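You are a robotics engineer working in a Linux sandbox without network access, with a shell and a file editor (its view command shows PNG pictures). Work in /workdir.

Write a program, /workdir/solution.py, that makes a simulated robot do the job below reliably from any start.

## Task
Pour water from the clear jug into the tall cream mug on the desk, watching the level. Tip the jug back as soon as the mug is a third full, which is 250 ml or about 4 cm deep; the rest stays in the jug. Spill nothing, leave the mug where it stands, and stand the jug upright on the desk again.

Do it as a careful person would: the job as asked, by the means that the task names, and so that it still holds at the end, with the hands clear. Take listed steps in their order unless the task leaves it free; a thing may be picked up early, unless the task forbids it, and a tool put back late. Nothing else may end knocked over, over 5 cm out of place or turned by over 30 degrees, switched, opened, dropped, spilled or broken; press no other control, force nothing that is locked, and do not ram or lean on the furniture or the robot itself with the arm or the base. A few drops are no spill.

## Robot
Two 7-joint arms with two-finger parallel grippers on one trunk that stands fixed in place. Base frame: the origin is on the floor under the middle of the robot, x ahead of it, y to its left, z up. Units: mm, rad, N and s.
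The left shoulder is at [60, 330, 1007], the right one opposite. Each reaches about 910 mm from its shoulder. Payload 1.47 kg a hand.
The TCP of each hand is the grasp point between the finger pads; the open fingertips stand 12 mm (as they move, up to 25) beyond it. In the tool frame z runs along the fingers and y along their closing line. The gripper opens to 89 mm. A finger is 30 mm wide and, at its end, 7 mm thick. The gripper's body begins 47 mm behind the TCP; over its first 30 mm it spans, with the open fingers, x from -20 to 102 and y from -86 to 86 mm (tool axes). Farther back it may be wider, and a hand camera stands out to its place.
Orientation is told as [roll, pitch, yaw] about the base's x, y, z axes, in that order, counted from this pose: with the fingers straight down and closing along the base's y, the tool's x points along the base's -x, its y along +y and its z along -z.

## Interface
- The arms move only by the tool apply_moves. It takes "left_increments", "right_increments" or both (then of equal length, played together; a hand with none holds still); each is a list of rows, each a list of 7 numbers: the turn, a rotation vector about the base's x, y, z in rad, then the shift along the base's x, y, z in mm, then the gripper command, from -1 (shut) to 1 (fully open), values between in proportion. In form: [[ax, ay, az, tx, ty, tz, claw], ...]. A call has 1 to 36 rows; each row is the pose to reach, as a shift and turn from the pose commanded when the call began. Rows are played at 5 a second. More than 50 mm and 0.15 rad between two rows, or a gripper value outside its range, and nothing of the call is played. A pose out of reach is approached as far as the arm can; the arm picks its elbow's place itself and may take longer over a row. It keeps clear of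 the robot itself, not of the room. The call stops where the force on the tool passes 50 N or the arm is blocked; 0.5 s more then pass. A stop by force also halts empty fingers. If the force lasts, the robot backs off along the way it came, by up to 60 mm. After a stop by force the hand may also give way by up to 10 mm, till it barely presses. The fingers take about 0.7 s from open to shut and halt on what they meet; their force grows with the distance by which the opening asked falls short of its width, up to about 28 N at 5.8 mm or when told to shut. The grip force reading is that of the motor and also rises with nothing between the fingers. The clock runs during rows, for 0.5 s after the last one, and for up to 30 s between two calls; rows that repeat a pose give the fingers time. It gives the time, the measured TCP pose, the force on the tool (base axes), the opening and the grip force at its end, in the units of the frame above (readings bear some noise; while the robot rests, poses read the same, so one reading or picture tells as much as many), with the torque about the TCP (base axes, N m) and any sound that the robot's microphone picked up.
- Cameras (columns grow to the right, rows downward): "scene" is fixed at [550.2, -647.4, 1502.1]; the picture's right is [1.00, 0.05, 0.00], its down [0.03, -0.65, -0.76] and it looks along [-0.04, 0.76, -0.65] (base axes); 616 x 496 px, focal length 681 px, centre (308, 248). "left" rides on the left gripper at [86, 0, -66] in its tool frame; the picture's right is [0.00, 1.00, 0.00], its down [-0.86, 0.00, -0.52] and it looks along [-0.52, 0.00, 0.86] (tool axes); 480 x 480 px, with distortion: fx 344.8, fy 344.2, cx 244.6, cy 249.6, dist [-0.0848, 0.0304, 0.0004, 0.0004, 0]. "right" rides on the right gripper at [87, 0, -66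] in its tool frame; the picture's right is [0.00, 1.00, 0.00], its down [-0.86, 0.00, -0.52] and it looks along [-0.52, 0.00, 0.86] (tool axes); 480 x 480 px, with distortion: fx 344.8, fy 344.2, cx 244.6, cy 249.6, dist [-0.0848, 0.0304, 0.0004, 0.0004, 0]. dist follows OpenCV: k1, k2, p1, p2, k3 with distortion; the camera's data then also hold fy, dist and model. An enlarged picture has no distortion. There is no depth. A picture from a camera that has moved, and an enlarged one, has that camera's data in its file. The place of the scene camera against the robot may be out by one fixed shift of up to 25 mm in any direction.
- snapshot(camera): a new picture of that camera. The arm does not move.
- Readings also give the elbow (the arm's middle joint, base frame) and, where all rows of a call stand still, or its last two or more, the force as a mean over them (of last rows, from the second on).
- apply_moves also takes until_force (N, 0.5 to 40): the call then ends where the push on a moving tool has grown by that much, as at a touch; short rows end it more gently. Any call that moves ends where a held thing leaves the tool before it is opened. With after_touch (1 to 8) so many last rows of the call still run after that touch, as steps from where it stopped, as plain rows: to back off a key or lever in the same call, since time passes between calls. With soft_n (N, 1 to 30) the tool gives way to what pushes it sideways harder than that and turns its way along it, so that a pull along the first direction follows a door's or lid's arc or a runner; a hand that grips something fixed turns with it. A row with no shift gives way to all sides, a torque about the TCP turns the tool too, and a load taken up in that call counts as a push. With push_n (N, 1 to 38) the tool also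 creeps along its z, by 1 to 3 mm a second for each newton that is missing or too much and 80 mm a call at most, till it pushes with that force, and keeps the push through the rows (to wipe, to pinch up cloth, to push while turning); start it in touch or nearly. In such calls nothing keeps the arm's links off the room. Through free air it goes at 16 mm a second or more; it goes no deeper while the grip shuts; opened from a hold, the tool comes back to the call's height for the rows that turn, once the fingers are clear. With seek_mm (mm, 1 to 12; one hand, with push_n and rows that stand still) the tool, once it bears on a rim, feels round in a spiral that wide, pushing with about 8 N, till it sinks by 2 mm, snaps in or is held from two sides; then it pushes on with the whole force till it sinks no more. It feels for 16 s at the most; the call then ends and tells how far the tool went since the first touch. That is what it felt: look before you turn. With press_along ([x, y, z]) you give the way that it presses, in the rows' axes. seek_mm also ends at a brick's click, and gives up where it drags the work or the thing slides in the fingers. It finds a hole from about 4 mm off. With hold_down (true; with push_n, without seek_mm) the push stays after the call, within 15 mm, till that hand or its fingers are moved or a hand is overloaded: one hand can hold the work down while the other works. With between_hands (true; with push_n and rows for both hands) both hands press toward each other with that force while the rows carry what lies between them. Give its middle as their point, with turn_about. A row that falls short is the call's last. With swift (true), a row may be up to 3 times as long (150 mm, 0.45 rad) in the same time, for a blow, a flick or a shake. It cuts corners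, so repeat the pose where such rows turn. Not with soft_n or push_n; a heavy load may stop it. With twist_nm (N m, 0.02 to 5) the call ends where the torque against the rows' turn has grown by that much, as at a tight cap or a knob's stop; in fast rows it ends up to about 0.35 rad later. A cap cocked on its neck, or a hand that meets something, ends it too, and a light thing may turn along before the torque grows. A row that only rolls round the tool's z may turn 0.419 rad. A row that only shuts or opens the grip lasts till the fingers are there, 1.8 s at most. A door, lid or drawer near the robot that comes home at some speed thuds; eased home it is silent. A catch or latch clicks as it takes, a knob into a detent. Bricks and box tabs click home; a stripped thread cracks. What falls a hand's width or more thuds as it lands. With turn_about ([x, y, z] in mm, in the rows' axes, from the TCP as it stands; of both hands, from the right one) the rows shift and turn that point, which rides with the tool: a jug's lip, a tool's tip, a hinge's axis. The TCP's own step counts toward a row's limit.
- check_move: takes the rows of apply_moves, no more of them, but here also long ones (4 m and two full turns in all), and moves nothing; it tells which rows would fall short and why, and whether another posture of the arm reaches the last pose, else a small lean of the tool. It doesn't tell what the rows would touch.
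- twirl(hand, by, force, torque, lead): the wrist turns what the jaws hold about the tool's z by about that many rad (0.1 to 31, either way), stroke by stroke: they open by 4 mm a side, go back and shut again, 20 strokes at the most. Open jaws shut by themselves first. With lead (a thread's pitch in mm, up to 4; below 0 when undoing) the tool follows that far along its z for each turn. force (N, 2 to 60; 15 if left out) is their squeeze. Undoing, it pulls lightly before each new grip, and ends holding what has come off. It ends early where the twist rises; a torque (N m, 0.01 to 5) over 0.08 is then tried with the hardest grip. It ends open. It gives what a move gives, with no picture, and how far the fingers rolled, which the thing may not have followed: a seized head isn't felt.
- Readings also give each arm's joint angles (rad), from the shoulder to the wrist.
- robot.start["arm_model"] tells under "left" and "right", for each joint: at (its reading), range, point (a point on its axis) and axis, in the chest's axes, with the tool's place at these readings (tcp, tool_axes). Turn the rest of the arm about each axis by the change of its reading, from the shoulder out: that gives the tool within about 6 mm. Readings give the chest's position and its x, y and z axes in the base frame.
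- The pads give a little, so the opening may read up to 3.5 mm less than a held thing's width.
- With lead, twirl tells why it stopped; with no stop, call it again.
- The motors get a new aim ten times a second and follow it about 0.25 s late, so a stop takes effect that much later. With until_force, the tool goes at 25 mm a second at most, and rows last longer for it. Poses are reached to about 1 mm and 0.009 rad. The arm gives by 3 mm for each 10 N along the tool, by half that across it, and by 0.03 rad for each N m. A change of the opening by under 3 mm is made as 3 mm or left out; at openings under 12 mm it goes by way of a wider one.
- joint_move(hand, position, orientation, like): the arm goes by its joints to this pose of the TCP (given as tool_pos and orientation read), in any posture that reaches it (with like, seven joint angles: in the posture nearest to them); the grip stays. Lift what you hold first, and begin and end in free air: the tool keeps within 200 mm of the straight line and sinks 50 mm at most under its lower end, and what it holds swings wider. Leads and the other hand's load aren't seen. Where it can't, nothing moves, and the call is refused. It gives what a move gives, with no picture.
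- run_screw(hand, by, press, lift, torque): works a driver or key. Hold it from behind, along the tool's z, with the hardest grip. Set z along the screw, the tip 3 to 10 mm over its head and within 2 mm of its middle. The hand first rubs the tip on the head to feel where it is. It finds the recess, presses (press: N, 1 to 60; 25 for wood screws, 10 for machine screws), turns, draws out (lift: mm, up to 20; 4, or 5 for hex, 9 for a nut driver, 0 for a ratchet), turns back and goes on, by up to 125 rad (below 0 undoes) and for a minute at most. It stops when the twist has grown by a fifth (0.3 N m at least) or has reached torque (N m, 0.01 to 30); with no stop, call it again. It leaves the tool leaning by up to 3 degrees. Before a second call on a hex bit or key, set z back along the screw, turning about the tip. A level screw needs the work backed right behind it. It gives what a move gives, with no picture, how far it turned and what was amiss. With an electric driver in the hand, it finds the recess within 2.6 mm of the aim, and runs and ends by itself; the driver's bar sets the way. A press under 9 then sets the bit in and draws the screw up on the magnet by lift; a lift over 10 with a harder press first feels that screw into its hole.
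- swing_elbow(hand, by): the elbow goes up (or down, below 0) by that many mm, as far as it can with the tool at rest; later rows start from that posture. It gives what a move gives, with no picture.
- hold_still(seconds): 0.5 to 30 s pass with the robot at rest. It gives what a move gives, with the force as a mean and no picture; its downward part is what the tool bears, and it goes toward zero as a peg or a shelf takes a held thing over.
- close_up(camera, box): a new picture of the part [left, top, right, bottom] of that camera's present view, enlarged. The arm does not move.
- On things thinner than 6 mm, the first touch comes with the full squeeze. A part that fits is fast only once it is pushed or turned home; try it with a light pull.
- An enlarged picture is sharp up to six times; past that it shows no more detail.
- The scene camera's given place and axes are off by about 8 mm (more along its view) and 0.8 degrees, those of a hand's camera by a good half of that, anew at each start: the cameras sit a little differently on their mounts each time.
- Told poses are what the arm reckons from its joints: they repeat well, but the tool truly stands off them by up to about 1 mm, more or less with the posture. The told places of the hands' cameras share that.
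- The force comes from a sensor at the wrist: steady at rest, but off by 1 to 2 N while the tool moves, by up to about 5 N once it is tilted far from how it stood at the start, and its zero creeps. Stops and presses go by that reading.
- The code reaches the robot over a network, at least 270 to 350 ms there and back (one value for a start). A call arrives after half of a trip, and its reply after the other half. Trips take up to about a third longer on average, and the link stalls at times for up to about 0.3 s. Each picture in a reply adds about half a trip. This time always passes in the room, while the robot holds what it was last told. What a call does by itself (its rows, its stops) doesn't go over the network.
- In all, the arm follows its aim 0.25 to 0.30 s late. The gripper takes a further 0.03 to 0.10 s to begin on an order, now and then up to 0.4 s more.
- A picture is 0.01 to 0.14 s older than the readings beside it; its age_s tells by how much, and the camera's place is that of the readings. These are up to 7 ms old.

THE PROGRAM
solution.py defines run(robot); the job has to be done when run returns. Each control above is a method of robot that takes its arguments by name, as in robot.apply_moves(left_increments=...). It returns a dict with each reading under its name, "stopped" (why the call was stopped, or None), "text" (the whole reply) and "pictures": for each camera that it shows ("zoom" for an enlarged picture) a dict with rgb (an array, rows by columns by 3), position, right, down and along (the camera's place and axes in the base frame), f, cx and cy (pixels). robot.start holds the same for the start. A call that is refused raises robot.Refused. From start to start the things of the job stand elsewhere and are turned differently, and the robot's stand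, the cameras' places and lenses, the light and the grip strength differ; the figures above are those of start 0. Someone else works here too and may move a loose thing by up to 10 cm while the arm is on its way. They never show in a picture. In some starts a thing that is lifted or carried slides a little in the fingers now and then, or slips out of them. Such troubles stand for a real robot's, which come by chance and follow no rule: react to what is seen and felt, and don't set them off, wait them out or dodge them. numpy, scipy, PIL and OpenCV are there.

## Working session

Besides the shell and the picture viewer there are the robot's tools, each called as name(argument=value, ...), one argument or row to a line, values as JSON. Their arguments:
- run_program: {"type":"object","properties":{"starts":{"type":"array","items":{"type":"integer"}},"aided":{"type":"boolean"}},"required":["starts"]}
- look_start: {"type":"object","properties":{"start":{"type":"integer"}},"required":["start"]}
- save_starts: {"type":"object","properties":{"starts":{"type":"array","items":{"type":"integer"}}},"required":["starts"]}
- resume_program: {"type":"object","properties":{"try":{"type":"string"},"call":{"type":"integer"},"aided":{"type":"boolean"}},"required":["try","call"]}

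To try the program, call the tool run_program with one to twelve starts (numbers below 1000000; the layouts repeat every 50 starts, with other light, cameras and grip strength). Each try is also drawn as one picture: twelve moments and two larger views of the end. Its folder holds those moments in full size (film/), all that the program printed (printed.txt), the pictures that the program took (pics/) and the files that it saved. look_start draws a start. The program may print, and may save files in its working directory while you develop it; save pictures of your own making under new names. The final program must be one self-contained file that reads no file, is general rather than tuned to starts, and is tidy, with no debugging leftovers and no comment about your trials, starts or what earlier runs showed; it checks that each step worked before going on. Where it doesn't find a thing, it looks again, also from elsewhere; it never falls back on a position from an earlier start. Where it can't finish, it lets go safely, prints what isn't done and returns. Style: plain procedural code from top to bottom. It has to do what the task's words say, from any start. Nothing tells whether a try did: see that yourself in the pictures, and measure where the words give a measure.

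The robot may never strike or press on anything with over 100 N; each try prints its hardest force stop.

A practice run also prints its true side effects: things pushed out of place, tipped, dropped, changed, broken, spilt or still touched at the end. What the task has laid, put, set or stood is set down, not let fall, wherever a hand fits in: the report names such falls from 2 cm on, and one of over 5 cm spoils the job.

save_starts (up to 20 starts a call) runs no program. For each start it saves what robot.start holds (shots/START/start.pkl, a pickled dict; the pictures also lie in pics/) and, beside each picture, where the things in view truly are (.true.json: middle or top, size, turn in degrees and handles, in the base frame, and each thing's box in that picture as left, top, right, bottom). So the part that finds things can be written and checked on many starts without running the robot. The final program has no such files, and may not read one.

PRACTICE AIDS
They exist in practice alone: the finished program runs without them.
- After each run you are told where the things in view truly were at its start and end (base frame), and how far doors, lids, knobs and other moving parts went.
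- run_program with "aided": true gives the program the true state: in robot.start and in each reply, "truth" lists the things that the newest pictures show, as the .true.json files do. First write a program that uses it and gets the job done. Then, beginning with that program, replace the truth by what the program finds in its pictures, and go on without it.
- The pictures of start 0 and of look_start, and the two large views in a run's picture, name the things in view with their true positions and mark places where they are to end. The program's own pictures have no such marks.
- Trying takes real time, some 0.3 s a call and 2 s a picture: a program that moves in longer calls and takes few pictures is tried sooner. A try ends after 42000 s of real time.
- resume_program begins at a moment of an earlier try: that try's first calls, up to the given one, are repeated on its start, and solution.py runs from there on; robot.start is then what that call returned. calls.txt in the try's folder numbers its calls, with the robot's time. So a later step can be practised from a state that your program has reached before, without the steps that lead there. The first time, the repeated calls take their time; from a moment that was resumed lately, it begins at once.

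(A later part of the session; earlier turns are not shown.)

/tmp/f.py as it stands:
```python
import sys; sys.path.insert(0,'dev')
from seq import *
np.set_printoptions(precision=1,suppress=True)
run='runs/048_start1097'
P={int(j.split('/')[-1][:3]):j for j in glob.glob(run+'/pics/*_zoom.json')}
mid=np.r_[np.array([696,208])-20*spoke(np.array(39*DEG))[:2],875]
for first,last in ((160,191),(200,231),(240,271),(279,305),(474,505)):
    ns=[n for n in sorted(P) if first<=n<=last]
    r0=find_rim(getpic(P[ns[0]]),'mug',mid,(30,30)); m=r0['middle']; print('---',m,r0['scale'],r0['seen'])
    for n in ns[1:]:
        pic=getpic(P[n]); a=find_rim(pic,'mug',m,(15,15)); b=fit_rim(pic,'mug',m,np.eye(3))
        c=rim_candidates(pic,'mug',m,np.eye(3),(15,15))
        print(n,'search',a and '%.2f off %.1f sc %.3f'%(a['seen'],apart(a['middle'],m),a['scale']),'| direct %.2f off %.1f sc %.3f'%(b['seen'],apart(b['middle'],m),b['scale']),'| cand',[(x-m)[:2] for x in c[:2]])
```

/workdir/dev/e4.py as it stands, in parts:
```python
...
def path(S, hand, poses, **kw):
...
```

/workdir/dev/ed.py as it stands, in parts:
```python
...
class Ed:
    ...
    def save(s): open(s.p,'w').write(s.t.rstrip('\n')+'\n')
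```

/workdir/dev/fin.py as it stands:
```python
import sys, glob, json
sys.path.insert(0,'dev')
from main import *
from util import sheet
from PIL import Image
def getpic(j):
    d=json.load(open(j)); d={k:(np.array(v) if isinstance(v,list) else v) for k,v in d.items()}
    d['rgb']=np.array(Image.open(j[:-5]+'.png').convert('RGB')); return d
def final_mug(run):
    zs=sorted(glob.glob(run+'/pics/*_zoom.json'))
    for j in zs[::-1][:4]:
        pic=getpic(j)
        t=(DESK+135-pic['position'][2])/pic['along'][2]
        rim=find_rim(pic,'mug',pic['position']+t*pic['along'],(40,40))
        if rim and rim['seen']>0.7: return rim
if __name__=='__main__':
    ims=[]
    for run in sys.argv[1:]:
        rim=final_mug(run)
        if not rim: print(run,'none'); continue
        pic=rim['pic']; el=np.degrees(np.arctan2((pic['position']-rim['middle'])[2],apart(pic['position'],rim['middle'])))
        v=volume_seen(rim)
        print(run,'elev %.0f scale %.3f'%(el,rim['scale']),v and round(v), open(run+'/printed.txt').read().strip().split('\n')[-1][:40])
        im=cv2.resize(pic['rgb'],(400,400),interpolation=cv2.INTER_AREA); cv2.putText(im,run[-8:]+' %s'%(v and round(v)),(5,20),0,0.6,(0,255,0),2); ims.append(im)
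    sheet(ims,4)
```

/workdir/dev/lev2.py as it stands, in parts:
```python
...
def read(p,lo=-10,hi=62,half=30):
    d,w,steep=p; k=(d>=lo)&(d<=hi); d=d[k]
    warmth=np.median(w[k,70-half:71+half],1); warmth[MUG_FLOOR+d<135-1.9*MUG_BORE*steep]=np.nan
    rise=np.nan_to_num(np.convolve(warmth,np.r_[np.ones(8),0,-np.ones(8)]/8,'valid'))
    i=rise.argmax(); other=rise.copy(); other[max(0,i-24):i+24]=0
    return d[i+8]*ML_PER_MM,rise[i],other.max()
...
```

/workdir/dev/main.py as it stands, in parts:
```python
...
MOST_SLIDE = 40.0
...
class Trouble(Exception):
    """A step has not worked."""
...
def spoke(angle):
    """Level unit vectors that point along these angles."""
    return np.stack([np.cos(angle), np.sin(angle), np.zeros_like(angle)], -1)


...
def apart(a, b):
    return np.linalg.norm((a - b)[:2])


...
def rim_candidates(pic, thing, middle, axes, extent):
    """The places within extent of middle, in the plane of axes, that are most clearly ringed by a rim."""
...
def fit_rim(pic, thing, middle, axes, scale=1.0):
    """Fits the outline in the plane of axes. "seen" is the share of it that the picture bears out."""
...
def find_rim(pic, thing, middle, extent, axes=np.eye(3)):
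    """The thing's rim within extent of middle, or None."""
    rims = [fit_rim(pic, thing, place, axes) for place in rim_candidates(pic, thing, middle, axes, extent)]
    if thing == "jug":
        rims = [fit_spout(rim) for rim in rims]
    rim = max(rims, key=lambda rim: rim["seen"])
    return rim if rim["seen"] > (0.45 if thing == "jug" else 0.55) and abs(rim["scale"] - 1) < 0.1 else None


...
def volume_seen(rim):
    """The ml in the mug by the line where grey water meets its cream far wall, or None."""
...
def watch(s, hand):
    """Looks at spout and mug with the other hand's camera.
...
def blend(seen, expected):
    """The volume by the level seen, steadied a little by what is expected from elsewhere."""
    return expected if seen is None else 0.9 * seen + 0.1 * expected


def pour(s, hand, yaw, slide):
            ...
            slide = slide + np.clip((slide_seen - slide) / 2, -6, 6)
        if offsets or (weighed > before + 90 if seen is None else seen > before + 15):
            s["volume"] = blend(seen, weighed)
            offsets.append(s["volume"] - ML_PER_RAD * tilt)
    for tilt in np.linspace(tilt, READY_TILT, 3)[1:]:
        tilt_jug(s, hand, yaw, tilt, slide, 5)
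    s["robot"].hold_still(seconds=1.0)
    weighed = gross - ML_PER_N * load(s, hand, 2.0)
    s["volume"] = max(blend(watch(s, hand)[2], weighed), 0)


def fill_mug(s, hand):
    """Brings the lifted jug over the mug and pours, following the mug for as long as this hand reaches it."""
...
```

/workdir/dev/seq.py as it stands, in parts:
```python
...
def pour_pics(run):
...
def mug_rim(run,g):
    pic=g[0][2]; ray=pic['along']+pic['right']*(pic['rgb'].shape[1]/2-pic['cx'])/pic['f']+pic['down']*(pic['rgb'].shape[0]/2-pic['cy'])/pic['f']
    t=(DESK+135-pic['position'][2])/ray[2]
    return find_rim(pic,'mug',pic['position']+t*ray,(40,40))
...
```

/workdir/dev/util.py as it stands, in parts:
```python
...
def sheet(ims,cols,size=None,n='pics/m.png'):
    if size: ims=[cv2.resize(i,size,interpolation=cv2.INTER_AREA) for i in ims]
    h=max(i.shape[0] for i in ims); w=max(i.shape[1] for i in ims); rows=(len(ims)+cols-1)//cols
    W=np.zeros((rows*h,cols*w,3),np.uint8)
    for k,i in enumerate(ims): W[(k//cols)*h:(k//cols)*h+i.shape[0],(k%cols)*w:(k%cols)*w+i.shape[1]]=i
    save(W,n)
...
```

resume_program(
  try="048_start1097",
  call=192,
  aided=true,
)

```text
start 1097: the program ran to its end; ended at 294 s after 2 calls; force stops 0; side effects: water jug tipped; picture: runs/050_start1097/film.png
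truly, at the start (base frame, mm): water jug middle [677.0, -6.0, 845.0], turned -25.0 degrees; mug middle [696.0, 208.0, 808.0], turned 39.0 degrees
truly, at the end (base frame, mm): water jug middle [713.0, 343.0, 951.0], turned 82.0 degrees; mug middle [696.0, 208.0, 808.0], turned 39.0 degrees; little desk lamp middle [898.0, 410.0, 1017.0], turned 0.0 degrees; little desk lamp power button middle [960.0, 398.0, 971.0], slid to -0.0 (shut 0.0, open 3.0); tablet power button middle [892.0, 37.0, 941.0], slid to -0.0 (shut 0.0, open 1.0); far screen middle [1012.0, 117.0, 1136.0], turned -74.0 degrees; little desk lamp power cord middle [1065.0, 440.0, 908.0]
truly, parts that move: tablet power button slides from 0 (shut) to 1 (open) mm: -0 at the start, -0 to -0 on the way, -0 at the end; audio interface gain knob turns from 0 (shut) to 270 (open) degrees: 0 at the start, 0 to 0 on the way, 0 at the end; audio interface phantom switch turns from 0 (shut) to 50 (open) degrees: -0 at the start, -0 to -0 on the way, -0 at the end; little desk lamp power button slides from 0 (shut) to 3 (open) mm: -0 at the start, -0 to -0 on the way, -0 at the end
hand [ 713.2  336.2 1039.9] commanded tilt 79.30630842304018 width 16.4
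{'name': 'water jug', 'centre': [713.0, 343.0, 951.0], 'size': [175.0, 119.0, 210.0], 'yaw': 82.0, 'tilt': 65, 'foot_top_z': [825.0, 1076.0], 'handles': [[712.0, 351.0, 1036.0]]} [-14.7   0.4  -4.3]
```

```bash
cd /workdir && cp dev/main.py solution.py
```

```text
(no output)
```

```bash
cd /workdir && cat > /tmp/h.py <<'EOF'
import sys; sys.path.insert(0,'dev')
from seq import *
run='runs/048_start1097'
ims=[]
for n in (191,231,305,359,430,474,494,496,500,505,539,541,544,549,594):
    pic=getpic(run+'/pics/%03d_zoom.json'%n); im=cv2.resize(pic['rgb'],(380,380),interpolation=cv2.INTER_AREA)
    cv2.putText(im,str(n),(3,18),0,0.6,(0,255,0),2); ims.append(im)
sheet(ims,5)
EOF
python /tmp/h.py
```

```text
(no output)
```

View /workdir/pics/m.png

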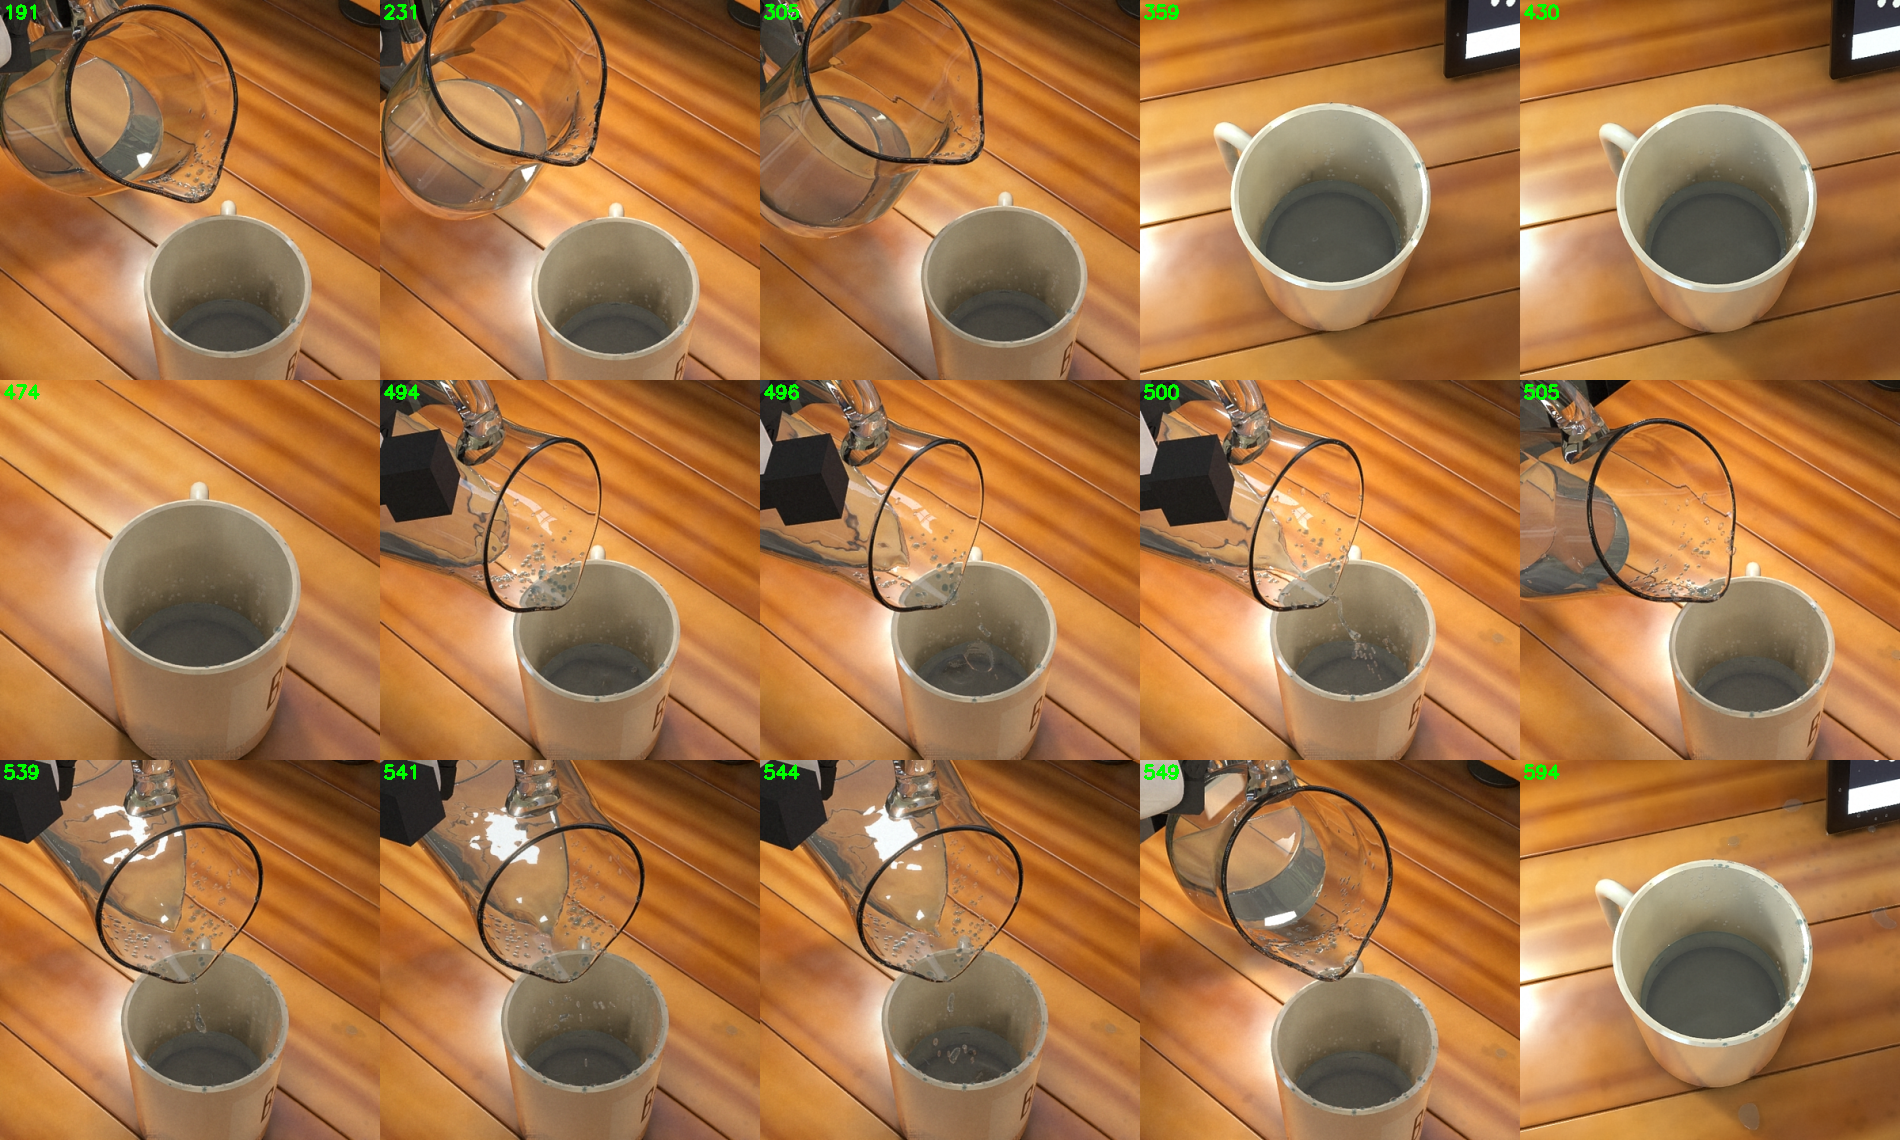

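```bash
cd /workdir && python - <<'EOF'
p='dev/main.py'; t=open(p).read()
def rep(a,b):
    global t
    assert t.count(a)==1,(t.count(a),a); t=t.replace(a,b)
rep('''    rims = [fit_rim(pic, thing, place, axes) for place in rim_candidates(pic, thing, middle, axes, extent)]
''','''    rims = [fit_rim(pic, thing, place, axes) for place in [middle] + rim_candidates(pic, thing, middle, axes, extent)]
''')
rep('''    s["volume"] = max(blend(watch(s, hand)[2], weighed), 0)
''','''    s["volume"] = max(blend(watch(s, hand)[2], weighed), 0)
    if np.linalg.norm(slide) >= MOST_SLIDE:
        raise Trouble("the jug has slid too far in the fingers")
''')
open(p,'w').write(t)
EOF
cat > /tmp/i.py <<'EOF'
import sys; sys.path.insert(0,'dev')
from seq import *
import main_v12 as old
from multiprocessing import Pool
def one(run):
    out=[]
    try:
        g=pour_pics(run); m=mug_rim(run,g)['middle']
    except Exception: return run,out,[]
    r=np.random.default_rng(1); moved=[]
    for n,t,pic in g[1:]:
        a=old.find_rim(pic,'mug',m,(15,15)); b=find_rim(pic,'mug',m,(15,15))
        out.append((n,a and (round(a['seen'],2),volume_seen(a)),b and (round(b['seen'],2),volume_seen(b))))
    for n,t,pic in g[2::3]:
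        for d in (12,25,60):
            w=m+d*spoke(np.array(r.uniform(0,6.28))); b=find_rim(pic,'mug',w,(15,15))
            moved.append(bool(b and apart(b['middle'],w)<=8))
    return run,out,moved
if __name__=='__main__':
    with Pool(2) as p: R=p.map(one,sorted(glob.glob('runs/04[478]_*')))
    allp=[(r,)+o for r,out,_ in R for o in out]
    print(len(allp),'pictures; lost old',sum(o[2] is None for o in allp),'new',sum(o[3] is None for o in allp))
    for r,n,a,b in allp:
        if (a is None)!=(b is None) or (a and b and ((a[1] is None)!=(b[1] is None) or (a[1] and abs(a[1]-b[1])>6))): print(r,n,a,b)
    mv=[x for _,_,m in R for x in m]; print('moved mug taken as in place',sum(mv),'of',len(mv))
EOF
time python /tmp/i.py
```

```text
320 pictures; lost old 0 new 0
runs/048_start774 184 (np.float32(0.74), np.float64(141.26171366866504)) (np.float32(0.78), np.float64(134.61410361366904))
moved mug taken as in place 0 of 321
real	0m37.406s
user	1m9.870s
sys	0m0.828s
```

```bash
cd /workdir && python /tmp/f.py | grep -E "^(181|186|257|259|300|505) " | cut -c1-90; cp dev/main.py solution.py && cp dev/main.py dev/main_v13.py && diff dev/main_v12.py solution.py; python -c "import ast;ast.parse(open('solution.py').read())"; grep -nE "open\(|pickle|truth|import " solution.py
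```

```text
181 search 0.75 off 0.2 sc 0.992 | direct 0.75 off 0.2 sc 0.992 | cand [array([0., 3.]), a
186 search 0.78 off 0.2 sc 0.991 | direct 0.78 off 0.2 sc 0.991 | cand [array([0., 3.]), a
257 search 0.71 off 1.3 sc 0.995 | direct 0.71 off 1.3 sc 0.995 | cand [array([-3. ,  1.5]
259 search 0.73 off 1.4 sc 0.993 | direct 0.73 off 1.4 sc 0.993 | cand [array([-1.5,  3. ]
300 search 0.82 off 0.3 sc 0.991 | direct 0.82 off 0.3 sc 0.991 | cand [array([-1.5,  3. ]
505 search 0.86 off 0.4 sc 0.989 | direct 0.86 off 0.4 sc 0.989 | cand [array([0., 3.]), a
380c380
<     rims = [fit_rim(pic, thing, place, axes) for place in rim_candidates(pic, thing, middle, axes, extent)]
---
>     rims = [fit_rim(pic, thing, place, axes) for place in [middle] + rim_candidates(pic, thing, middle, axes, extent)]
956a957,958
>     if np.linalg.norm(slide) >= MOST_SLIDE:
>         raise Trouble("the jug has slid too far in the fingers")
11:from itertools import islice, product
13:import cv2
14:import numpy as np
15:from scipy.optimize import least_squares
16:from scipy.spatial.transform import Rotation
```

run_program(
  starts=[1247,1302,1359,1414,1471,1529,1586,1638,1694,1756],
  aided=false,
)

```text
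start 1247: the program ran to its end; ended at 346 s after 215 calls; force stops 0; side effects: none; picture: runs/051_start1247/film.png
truly, at the start (base frame, mm): water jug middle [677.0, -6.0, 845.0], turned -25.0 degrees; mug middle [696.0, 208.0, 808.0], turned 39.0 degrees
truly, at the end (base frame, mm): water jug middle [630.0, -99.0, 845.0], turned 90.0 degrees; mug middle [696.0, 208.0, 808.0], turned 39.0 degrees
truly, parts that move: tablet power button slides from 0 (shut) to 1 (open) mm: -0 at the start, -0 to -0 on the way, -0 at the end; little desk lamp power button slides from 0 (shut) to 3 (open) mm: -0 at the start, -0 to -0 on the way, -0 at the end; audio interface monitor knob turns from 0 (shut) to 270 (open) degrees: 135 at the start, 135 to 135 on the way, 135 at the end; audio interface gain knob turns from 0 (shut) to 270 (open) degrees: 0 at the start, 0 to 0 on the way, 0 at the end; far screen power button slides from 0 (shut) to 2 (open) mm: -0 at the start, -0 to -0 on the way, -0 at the end; audio interface phantom switch turns from 0 (shut) to 50 (open) degrees: -0 at the start, -0 to -0 on the way, -0 at the end
Done: the mug holds about 259 ml and the jug stands on the desk.

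start 1302: the program ran to its end; ended at 361 s after 273 calls; force stops 0; side effects: none; picture: runs/051_start1302/film.png
truly, at the start (base frame, mm): water jug middle [632.0, -227.0, 845.0], turned 83.0 degrees; mug middle [557.0, 84.0, 808.0], turned -87.0 degrees
truly, at the end (base frame, mm): water jug middle [663.0, -184.0, 845.0], turned -44.0 degrees; mug middle [557.0, 84.0, 808.0], turned -87.0 degrees; far screen middle [962.0, 167.0, 1136.0], turned -74.0 degrees
truly, parts that move: tablet power button slides from 0 (shut) to 1 (open) mm: -0 at the start, -0 to -0 on the way, -0 at the end; audio interface phantom switch turns from 0 (shut) to 50 (open) degrees: -0 at the start, -0 to -0 on the way, -0 at the end; audio interface gain knob turns from 0 (shut) to 270 (open) degrees: 0 at the start, 0 to 0 on the way, 0 at the end; audio interface monitor knob turns from 0 (shut) to 270 (open) degrees: 135 at the start, 135 to 135 on the way, 135 at the end; near screen power button slides from 0 (shut) to 2 (open) mm: -0 at the start, -0 to -0 on the way, -0 at the end
Done: the mug holds about 267 ml and the jug stands on the desk.

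start 1359: the program ran to its end; ended at 317 s after 191 calls; force stops 0; side effects: none; picture: runs/051_start1359/film.png
truly, at the start (base frame, mm): water jug middle [628.0, -129.0, 845.0], turned -71.0 degrees; mug middle [857.0, 203.0, 808.0], turned -82.0 degrees
truly, at the end (base frame, mm): water jug middle [695.0, 427.0, 845.0], turned 87.0 degrees; mug middle [857.0, 203.0, 808.0], turned -82.0 degrees
truly, parts that move: tablet power button slides from 0 (shut) to 1 (open) mm: -0 at the start, -0 to -0 on the way, -0 at the end; little desk lamp power button slides from 0 (shut) to 3 (open) mm: -0 at the start, -0 to -0 on the way, -0 at the end; audio interface monitor knob turns from 0 (shut) to 270 (open) degrees: 135 at the start, 135 to 135 on the way, 135 at the end; audio interface gain knob turns from 0 (shut) to 270 (open) degrees: 0 at the start, 0 to 0 on the way, 0 at the end; far screen power button slides from 0 (shut) to 2 (open) mm: -0 at the start, -0 to -0 on the way, -0 at the end; audio interface phantom switch turns from 0 (shut) to 50 (open) degrees: -0 at the start, -0 to -0 on the way, -0 at the end
Done: the mug holds about 247 ml and the jug stands on the desk.

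start 1414: the program ran to its end; ended at 349 s after 215 calls; force stops 0; side effects: none; picture: runs/051_start1414/film.png
truly, at the start (base frame, mm): water jug middle [595.0, -33.0, 845.0], turned 109.0 degrees; mug middle [703.0, 272.0, 808.0], turned 1.0 degrees
truly, at the end (base frame, mm): water jug middle [700.0, -36.0, 845.0], turned 68.0 degrees; mug middle [703.0, 272.0, 808.0], turned 1.0 degrees
truly, parts that move: tablet power button slides from 0 (shut) to 1 (open) mm: -0 at the start, -0 to -0 on the way, -0 at the end; little desk lamp power button slides from 0 (shut) to 3 (open) mm: -0 at the start, -0 to -0 on the way, -0 at the end; audio interface gain knob turns from 0 (shut) to 270 (open) degrees: 0 at the start, 0 to 0 on the way, 0 at the end; far screen power button slides from 0 (shut) to 2 (open) mm: -0 at the start, -0 to -0 on the way, -0 at the end; audio interface phantom switch turns from 0 (shut) to 50 (open) degrees: -0 at the start, -0 to -0 on the way, -0 at the end; audio interface monitor knob turns from 0 (shut) to 270 (open) degrees: 135 at the start, 135 to 135 on the way, 135 at the end
Done: the mug holds about 258 ml and the jug stands on the desk.

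start 1471: the program ran to its end; ended at 413 s after 249 calls; force stops 0; side effects: none; picture: runs/051_start1471/film.png
truly, at the start (base frame, mm): water jug middle [559.0, -186.0, 845.0], turned -42.0 degrees; mug middle [775.0, 336.0, 808.0], turned 165.0 degrees
truly, at the end (base frame, mm): water jug middle [630.0, 126.0, 845.0], turned 58.0 degrees; mug middle [775.0, 336.0, 808.0], turned 165.0 degrees; far screen middle [962.0, 167.0, 1136.0], turned -74.0 degrees
truly, parts that move: little desk lamp power button slides from 0 (shut) to 3 (open) mm: -0 at the start, -0 to -0 on the way, -0 at the end; tablet power button slides from 0 (shut) to 1 (open) mm: -0 at the start, -0 to -0 on the way, -0 at the end; audio interface gain knob turns from 0 (shut) to 270 (open) degrees: 0 at the start, 0 to 0 on the way, 0 at the end; audio interface phantom switch turns from 0 (shut) to 50 (open) degrees: -0 at the start, -0 to -0 on the way, -0 at the end; audio interface monitor knob turns from 0 (shut) to 270 (open) degrees: 135 at the start, 135 to 135 on the way, 135 at the end; far screen power button slides from 0 (shut) to 2 (open) mm: -0 at the start, -0 to -0 on the way, -0 at the end
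Done: the mug holds about 254 ml and the jug stands on the desk.

start 1529: the program ran to its end; ended at 338 s after 206 calls; force stops 0; side effects: none; picture: runs/051_start1529/film.png
truly, at the start (base frame, mm): water jug middle [641.0, -263.0, 845.0], turned -51.0 degrees; mug middle [610.0, 299.0, 808.0], turned -145.0 degrees
truly, at the end (base frame, mm): water jug middle [641.0, -12.0, 845.0], turned 68.0 degrees; mug middle [610.0, 299.0, 808.0], turned -145.0 degrees
truly, parts that move: audio interface phantom switch turns from 0 (shut) to 50 (open) degrees: -0 at the start, -0 to -0 on the way, -0 at the end; audio interface gain knob turns from 0 (shut) to 270 (open) degrees: 0 at the start, 0 to 0 on the way, 0 at the end; audio interface monitor knob turns from 0 (shut) to 270 (open) degrees: 135 at the start, 135 to 135 on the way, 135 at the end; tablet power button slides from 0 (shut) to 1 (open) mm: -0 at the start, -0 to -0 on the way, -0 at the end; little desk lamp power button slides from 0 (shut) to 3 (open) mm: -0 at the start, -0 to -0 on the way, -0 at the end; far screen power button slides from 0 (shut) to 2 (open) mm: -0 at the start, -0 to -0 on the way, -0 at the end
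Done: the mug holds about 253 ml and the jug stands on the desk.

start 1586: the program ran to its end; ended at 515 s after 337 calls; force stops 0; side effects: none; picture: runs/051_start1586/film.png
truly, at the start (base frame, mm): water jug middle [732.0, -261.0, 845.0], turned -102.0 degrees; mug middle [667.0, 252.0, 808.0], turned -126.0 degrees
truly, at the end (base frame, mm): water jug middle [679.0, -47.0, 845.0], turned 70.0 degrees; mug middle [667.0, 252.0, 808.0], turned -126.0 degrees
truly, parts that move: tablet power button slides from 0 (shut) to 1 (open) mm: -0 at the start, -0 to -0 on the way, -0 at the end; audio interface gain knob turns from 0 (shut) to 270 (open) degrees: 0 at the start, 0 to 0 on the way, 0 at the end; audio interface phantom switch turns from 0 (shut) to 50 (open) degrees: -0 at the start, -0 to -0 on the way, -0 at the end; audio interface monitor knob turns from 0 (shut) to 270 (open) degrees: 135 at the start, 135 to 135 on the way, 135 at the end; little desk lamp power button slides from 0 (shut) to 3 (open) mm: -0 at the start, -0 to -0 on the way, -0 at the end; far screen power button slides from 0 (shut) to 2 (open) mm: -0 at the start, -0 to -0 on the way, -0 at the end
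Done: the mug holds about 270 ml and the jug stands on the desk.

start 1638: the program ran to its end; ended at 341 s after 207 calls; force stops 0; side effects: none; picture: runs/051_start1638/film.png
truly, at the start (base frame, mm): water jug middle [614.0, -126.0, 845.0], turned -81.0 degrees; mug middle [599.0, 286.0, 808.0], turned 145.0 degrees
truly, at the end (base frame, mm): water jug middle [636.0, -51.0, 845.0], turned 69.0 degrees; mug middle [599.0, 286.0, 808.0], turned 145.0 degrees; far screen middle [962.0, 167.0, 1136.0], turned -74.0 degrees
truly, parts that move: tablet power button slides from 0 (shut) to 1 (open) mm: -0 at the start, -0 to -0 on the way, -0 at the end; little desk lamp power button slides from 0 (shut) to 3 (open) mm: -0 at the start, -0 to -0 on the way, -0 at the end; audio interface gain knob turns from 0 (shut) to 270 (open) degrees: 0 at the start, 0 to 0 on the way, 0 at the end; audio interface monitor knob turns from 0 (shut) to 270 (open) degrees: 135 at the start, 135 to 135 on the way, 135 at the end; far screen power button slides from 0 (shut) to 2 (open) mm: -0 at the start, -0 to -0 on the way, -0 at the end; audio interface phantom switch turns from 0 (shut) to 50 (open) degrees: -0 at the start, -0 to -0 on the way, -0 at the end
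Done: the mug holds about 252 ml and the jug stands on the desk.

start 1694: the program ran to its end; ended at 429 s after 272 calls; force stops 0; side effects: none; picture: runs/051_start1694/film.png
truly, at the start (base frame, mm): water jug middle [698.0, -63.0, 845.0], turned -72.0 degrees; mug middle [692.0, 276.0, 808.0], turned 95.0 degrees
truly, at the end (base frame, mm): water jug middle [645.0, -30.0, 845.0], turned 67.0 degrees; mug middle [692.0, 276.0, 808.0], turned 95.0 degrees
truly, parts that move: tablet power button slides from 0 (shut) to 1 (open) mm: -0 at the start, -0 to -0 on the way, -0 at the end; little desk lamp power button slides from 0 (shut) to 3 (open) mm: -0 at the start, -0 to -0 on the way, -0 at the end; audio interface gain knob turns from 0 (shut) to 270 (open) degrees: 0 at the start, 0 to 0 on the way, 0 at the end; audio interface phantom switch turns from 0 (shut) to 50 (open) degrees: -0 at the start, -0 to -0 on the way, -0 at the end; audio interface monitor knob turns from 0 (shut) to 270 (open) degrees: 135 at the start, 135 to 135 on the way, 135 at the end; far screen power button slides from 0 (shut) to 2 (open) mm: -0 at the start, -0 to -0 on the way, -0 at the end
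Done: the mug holds about 262 ml and the jug stands on the desk.

start 1756: the program ran to its end; ended at 250 s after 133 calls; force stops 0; side effects: none; picture: runs/051_start1756/film.png
truly, at the start (base frame, mm): water jug middle [670.0, -43.0, 845.0], turned 92.0 degrees; mug middle [802.0, 234.0, 808.0], turned 64.0 degrees
truly, at the end (base frame, mm): water jug middle [701.0, -22.0, 845.0], turned 70.0 degrees; mug middle [802.0, 234.0, 808.0], turned 64.0 degrees
truly, parts that move: little desk lamp power button slides from 0 (shut) to 3 (open) mm: -0 at the start, -0 to -0 on the way, -0 at the end; audio interface gain knob turns from 0 (shut) to 270 (open) degrees: 0 at the start, 0 to 0 on the way, 0 at the end; audio interface phantom switch turns from 0 (shut) to 50 (open) degrees: -0 at the start, -0 to -0 on the way, -0 at the end; far screen power button slides from 0 (shut) to 2 (open) mm: -0 at the start, -0 to -0 on the way, -0 at the end
Done: the mug holds about 259 ml and the jug stands on the desk.
```

```bash
cd /workdir && cmp solution.py runs/051_start1756/solution.py && echo "solution.py is the tested file"; for k in 1247 1302 1359 1414 1471 1529 1586 1638 1694 1756; do awk '{printf "%s", ($4=="apply_moves"?"m":$4=="check_move"?"":$4=="hold_still"?"h":$4=="joint_move"?"J":$4=="close_up"?"Z":"S")}' runs/051_start$k/calls.txt | python -c "
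import sys,re; t=sys.stdin.read(); print($k,'pinches',t.count('SmS'),'handle grips',t.count('ZS'),'pours',t.count('mmhhZ'),'carry steps per pinch',[len(m)//2 for m in re.findall(r'SmSmhm((?:mh)*)',t)])"; done; python dev/fin.py runs/051_start{1247,1302,1359,1414,1471,1529,1586,1638,1694,1756}; cp pics/m.png pics/final_mugs.png; python - <<'EOF'
from PIL import Image
ks=[1247,1302,1359,1414,1471,1529,1586,1638,1694,1756]
S=Image.new('RGB',(5*380,2*306))
for i,k in enumerate(ks):
    S.paste(Image.open(f'runs/051_start{k}/film.png').crop((70,600,570,1000)).resize((380,306)),(i%5*380,i//5*306))
S.save('pics/final_ends.png')
EOF
```

```text
solution.py is the tested file
1247 pinches 1 handle grips 1 pours 1 carry steps per pinch [8]
1302 pinches 1 handle grips 1 pours 1 carry steps per pinch [8]
1359 pinches 1 handle grips 1 pours 1 carry steps per pinch [8]
1414 pinches 1 handle grips 1 pours 1 carry steps per pinch [8]
1471 pinches 3 handle grips 1 pours 1 carry steps per pinch [8]
1529 pinches 1 handle grips 1 pours 1 carry steps per pinch [8]
1586 pinches 3 handle grips 1 pours 1 carry steps per pinch [8, 5, 8]
1638 pinches 1 handle grips 1 pours 1 carry steps per pinch [8]
1694 pinches 2 handle grips 1 pours 1 carry steps per pinch [8, 8]
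1756 pinches 0 handle grips 1 pours 1 carry steps per pinch []
runs/051_start1247 elev 69 scale 1.003 259 Done: the mug holds about 259 ml and the
runs/051_start1302 elev 70 scale 1.026 266 Done: the mug holds about 267 ml and the
runs/051_start1359 elev 70 scale 1.018 248 Done: the mug holds about 247 ml and the
runs/051_start1414 elev 70 scale 0.988 259 Done: the mug holds about 258 ml and the
runs/051_start1471 elev 70 scale 1.009 254 Done: the mug holds about 254 ml and the
runs/051_start1529 elev 70 scale 0.997 253 Done: the mug holds about 253 ml and the
runs/051_start1586 elev 70 scale 1.004 271 Done: the mug holds about 270 ml and the
runs/051_start1638 elev 70 scale 1.033 249 Done: the mug holds about 252 ml and the
runs/051_start1694 elev 70 scale 1.037 261 Done: the mug holds about 262 ml and the
runs/051_start1756 elev 70 scale 1.037 259 Done: the mug holds about 259 ml and the
```

View /workdir/pics/final_mugs.png

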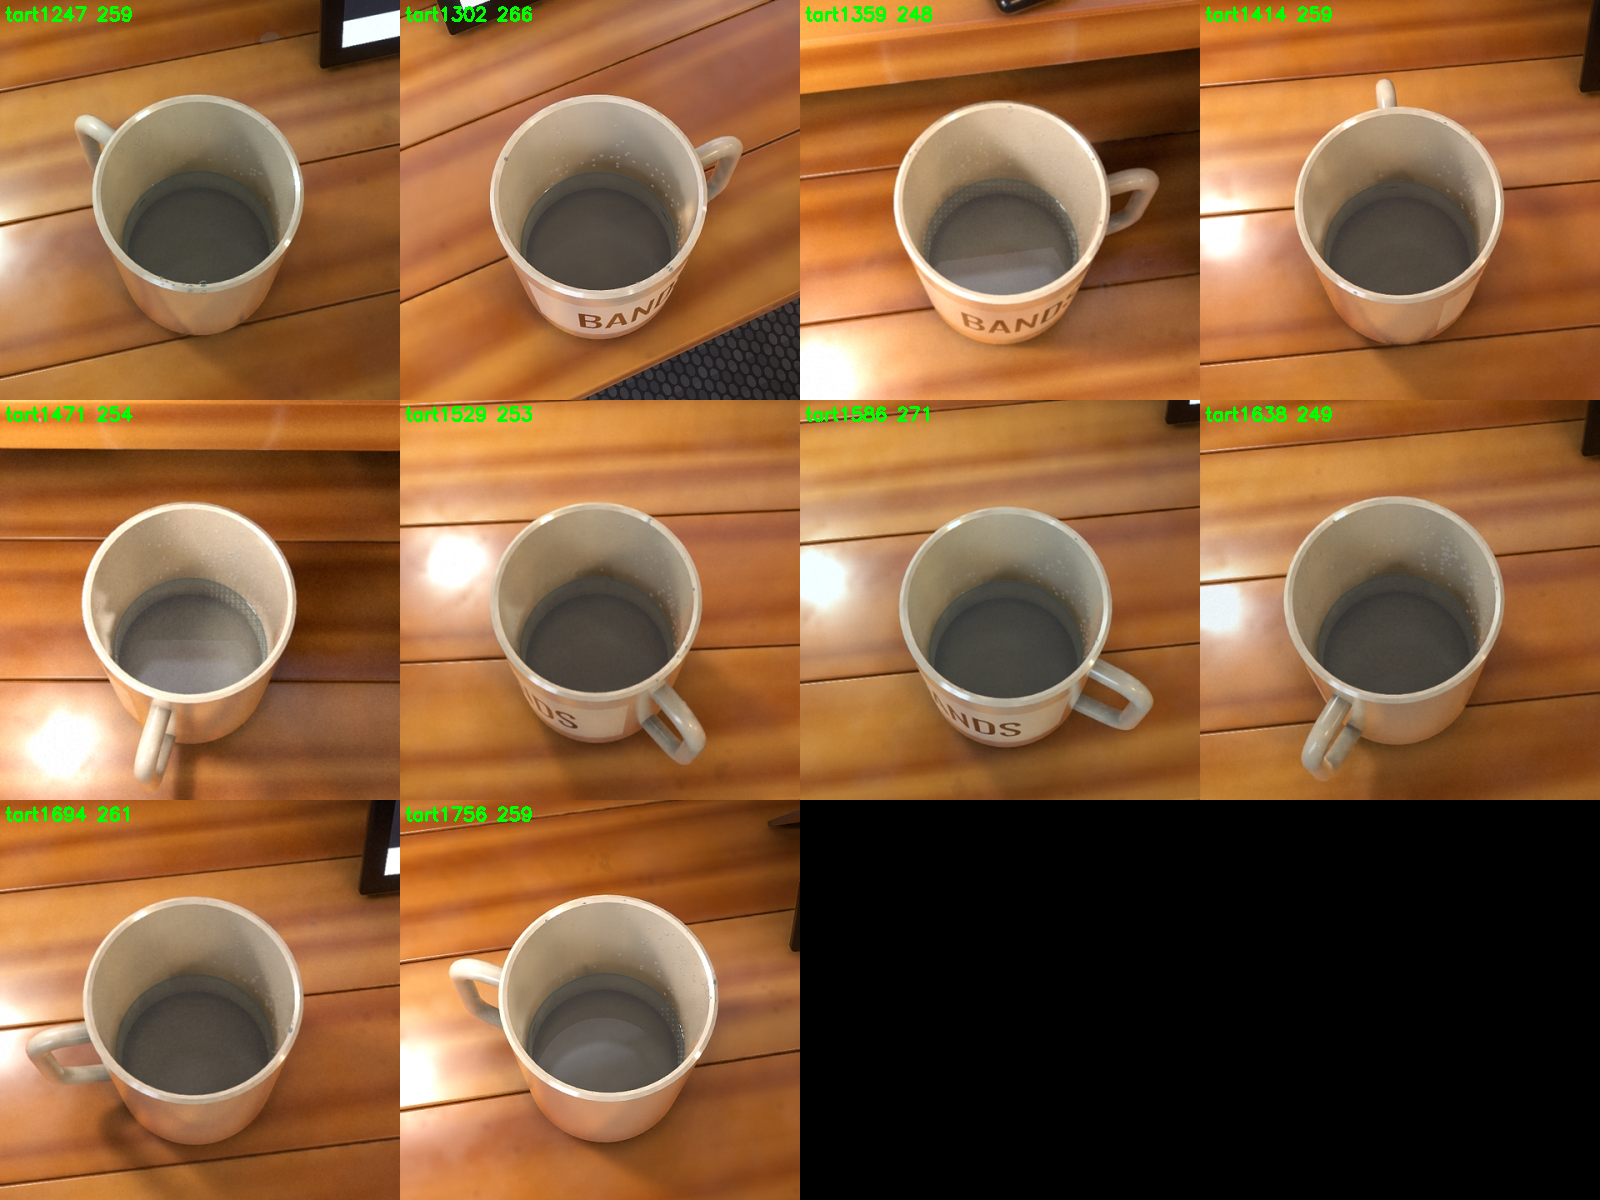

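View /workdir/pics/final_ends.png

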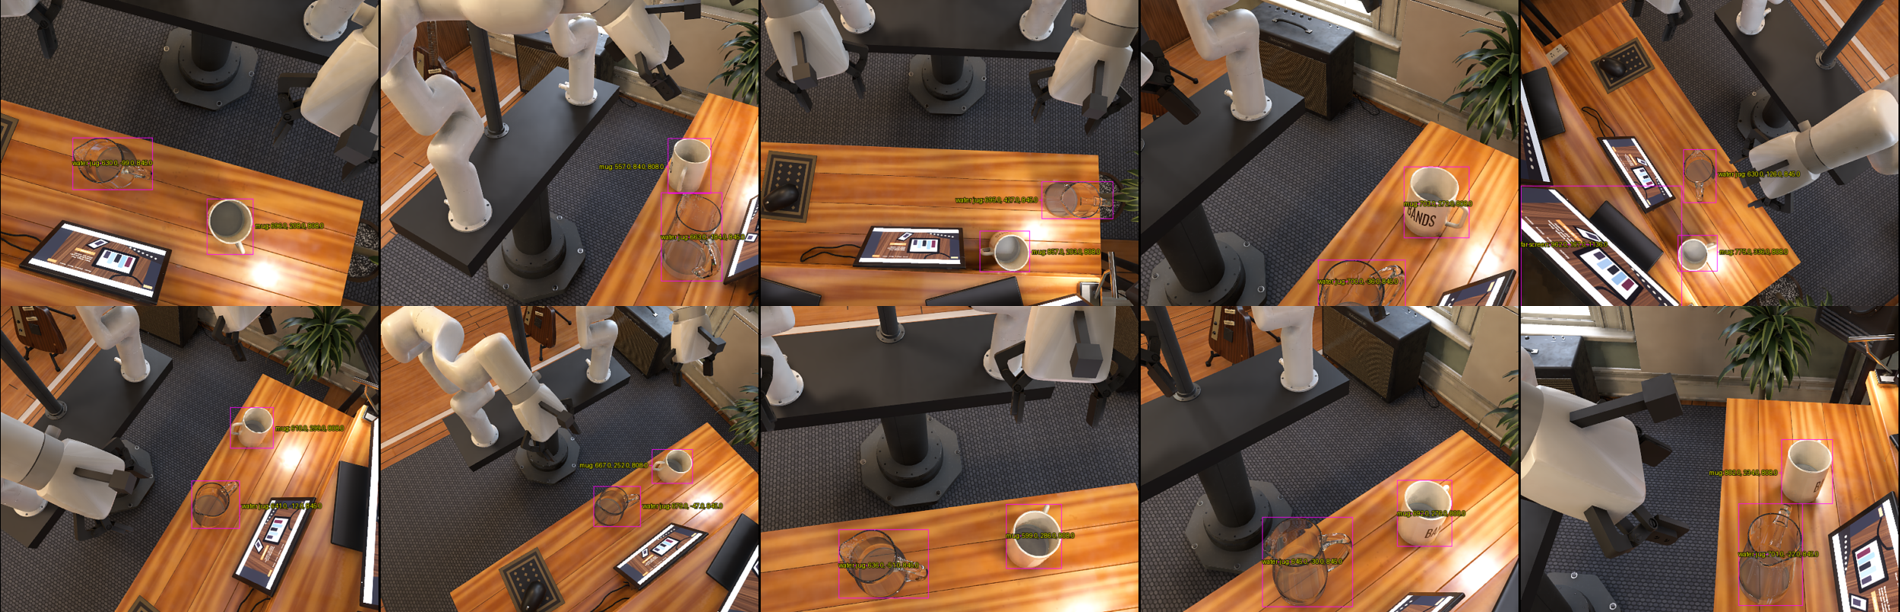

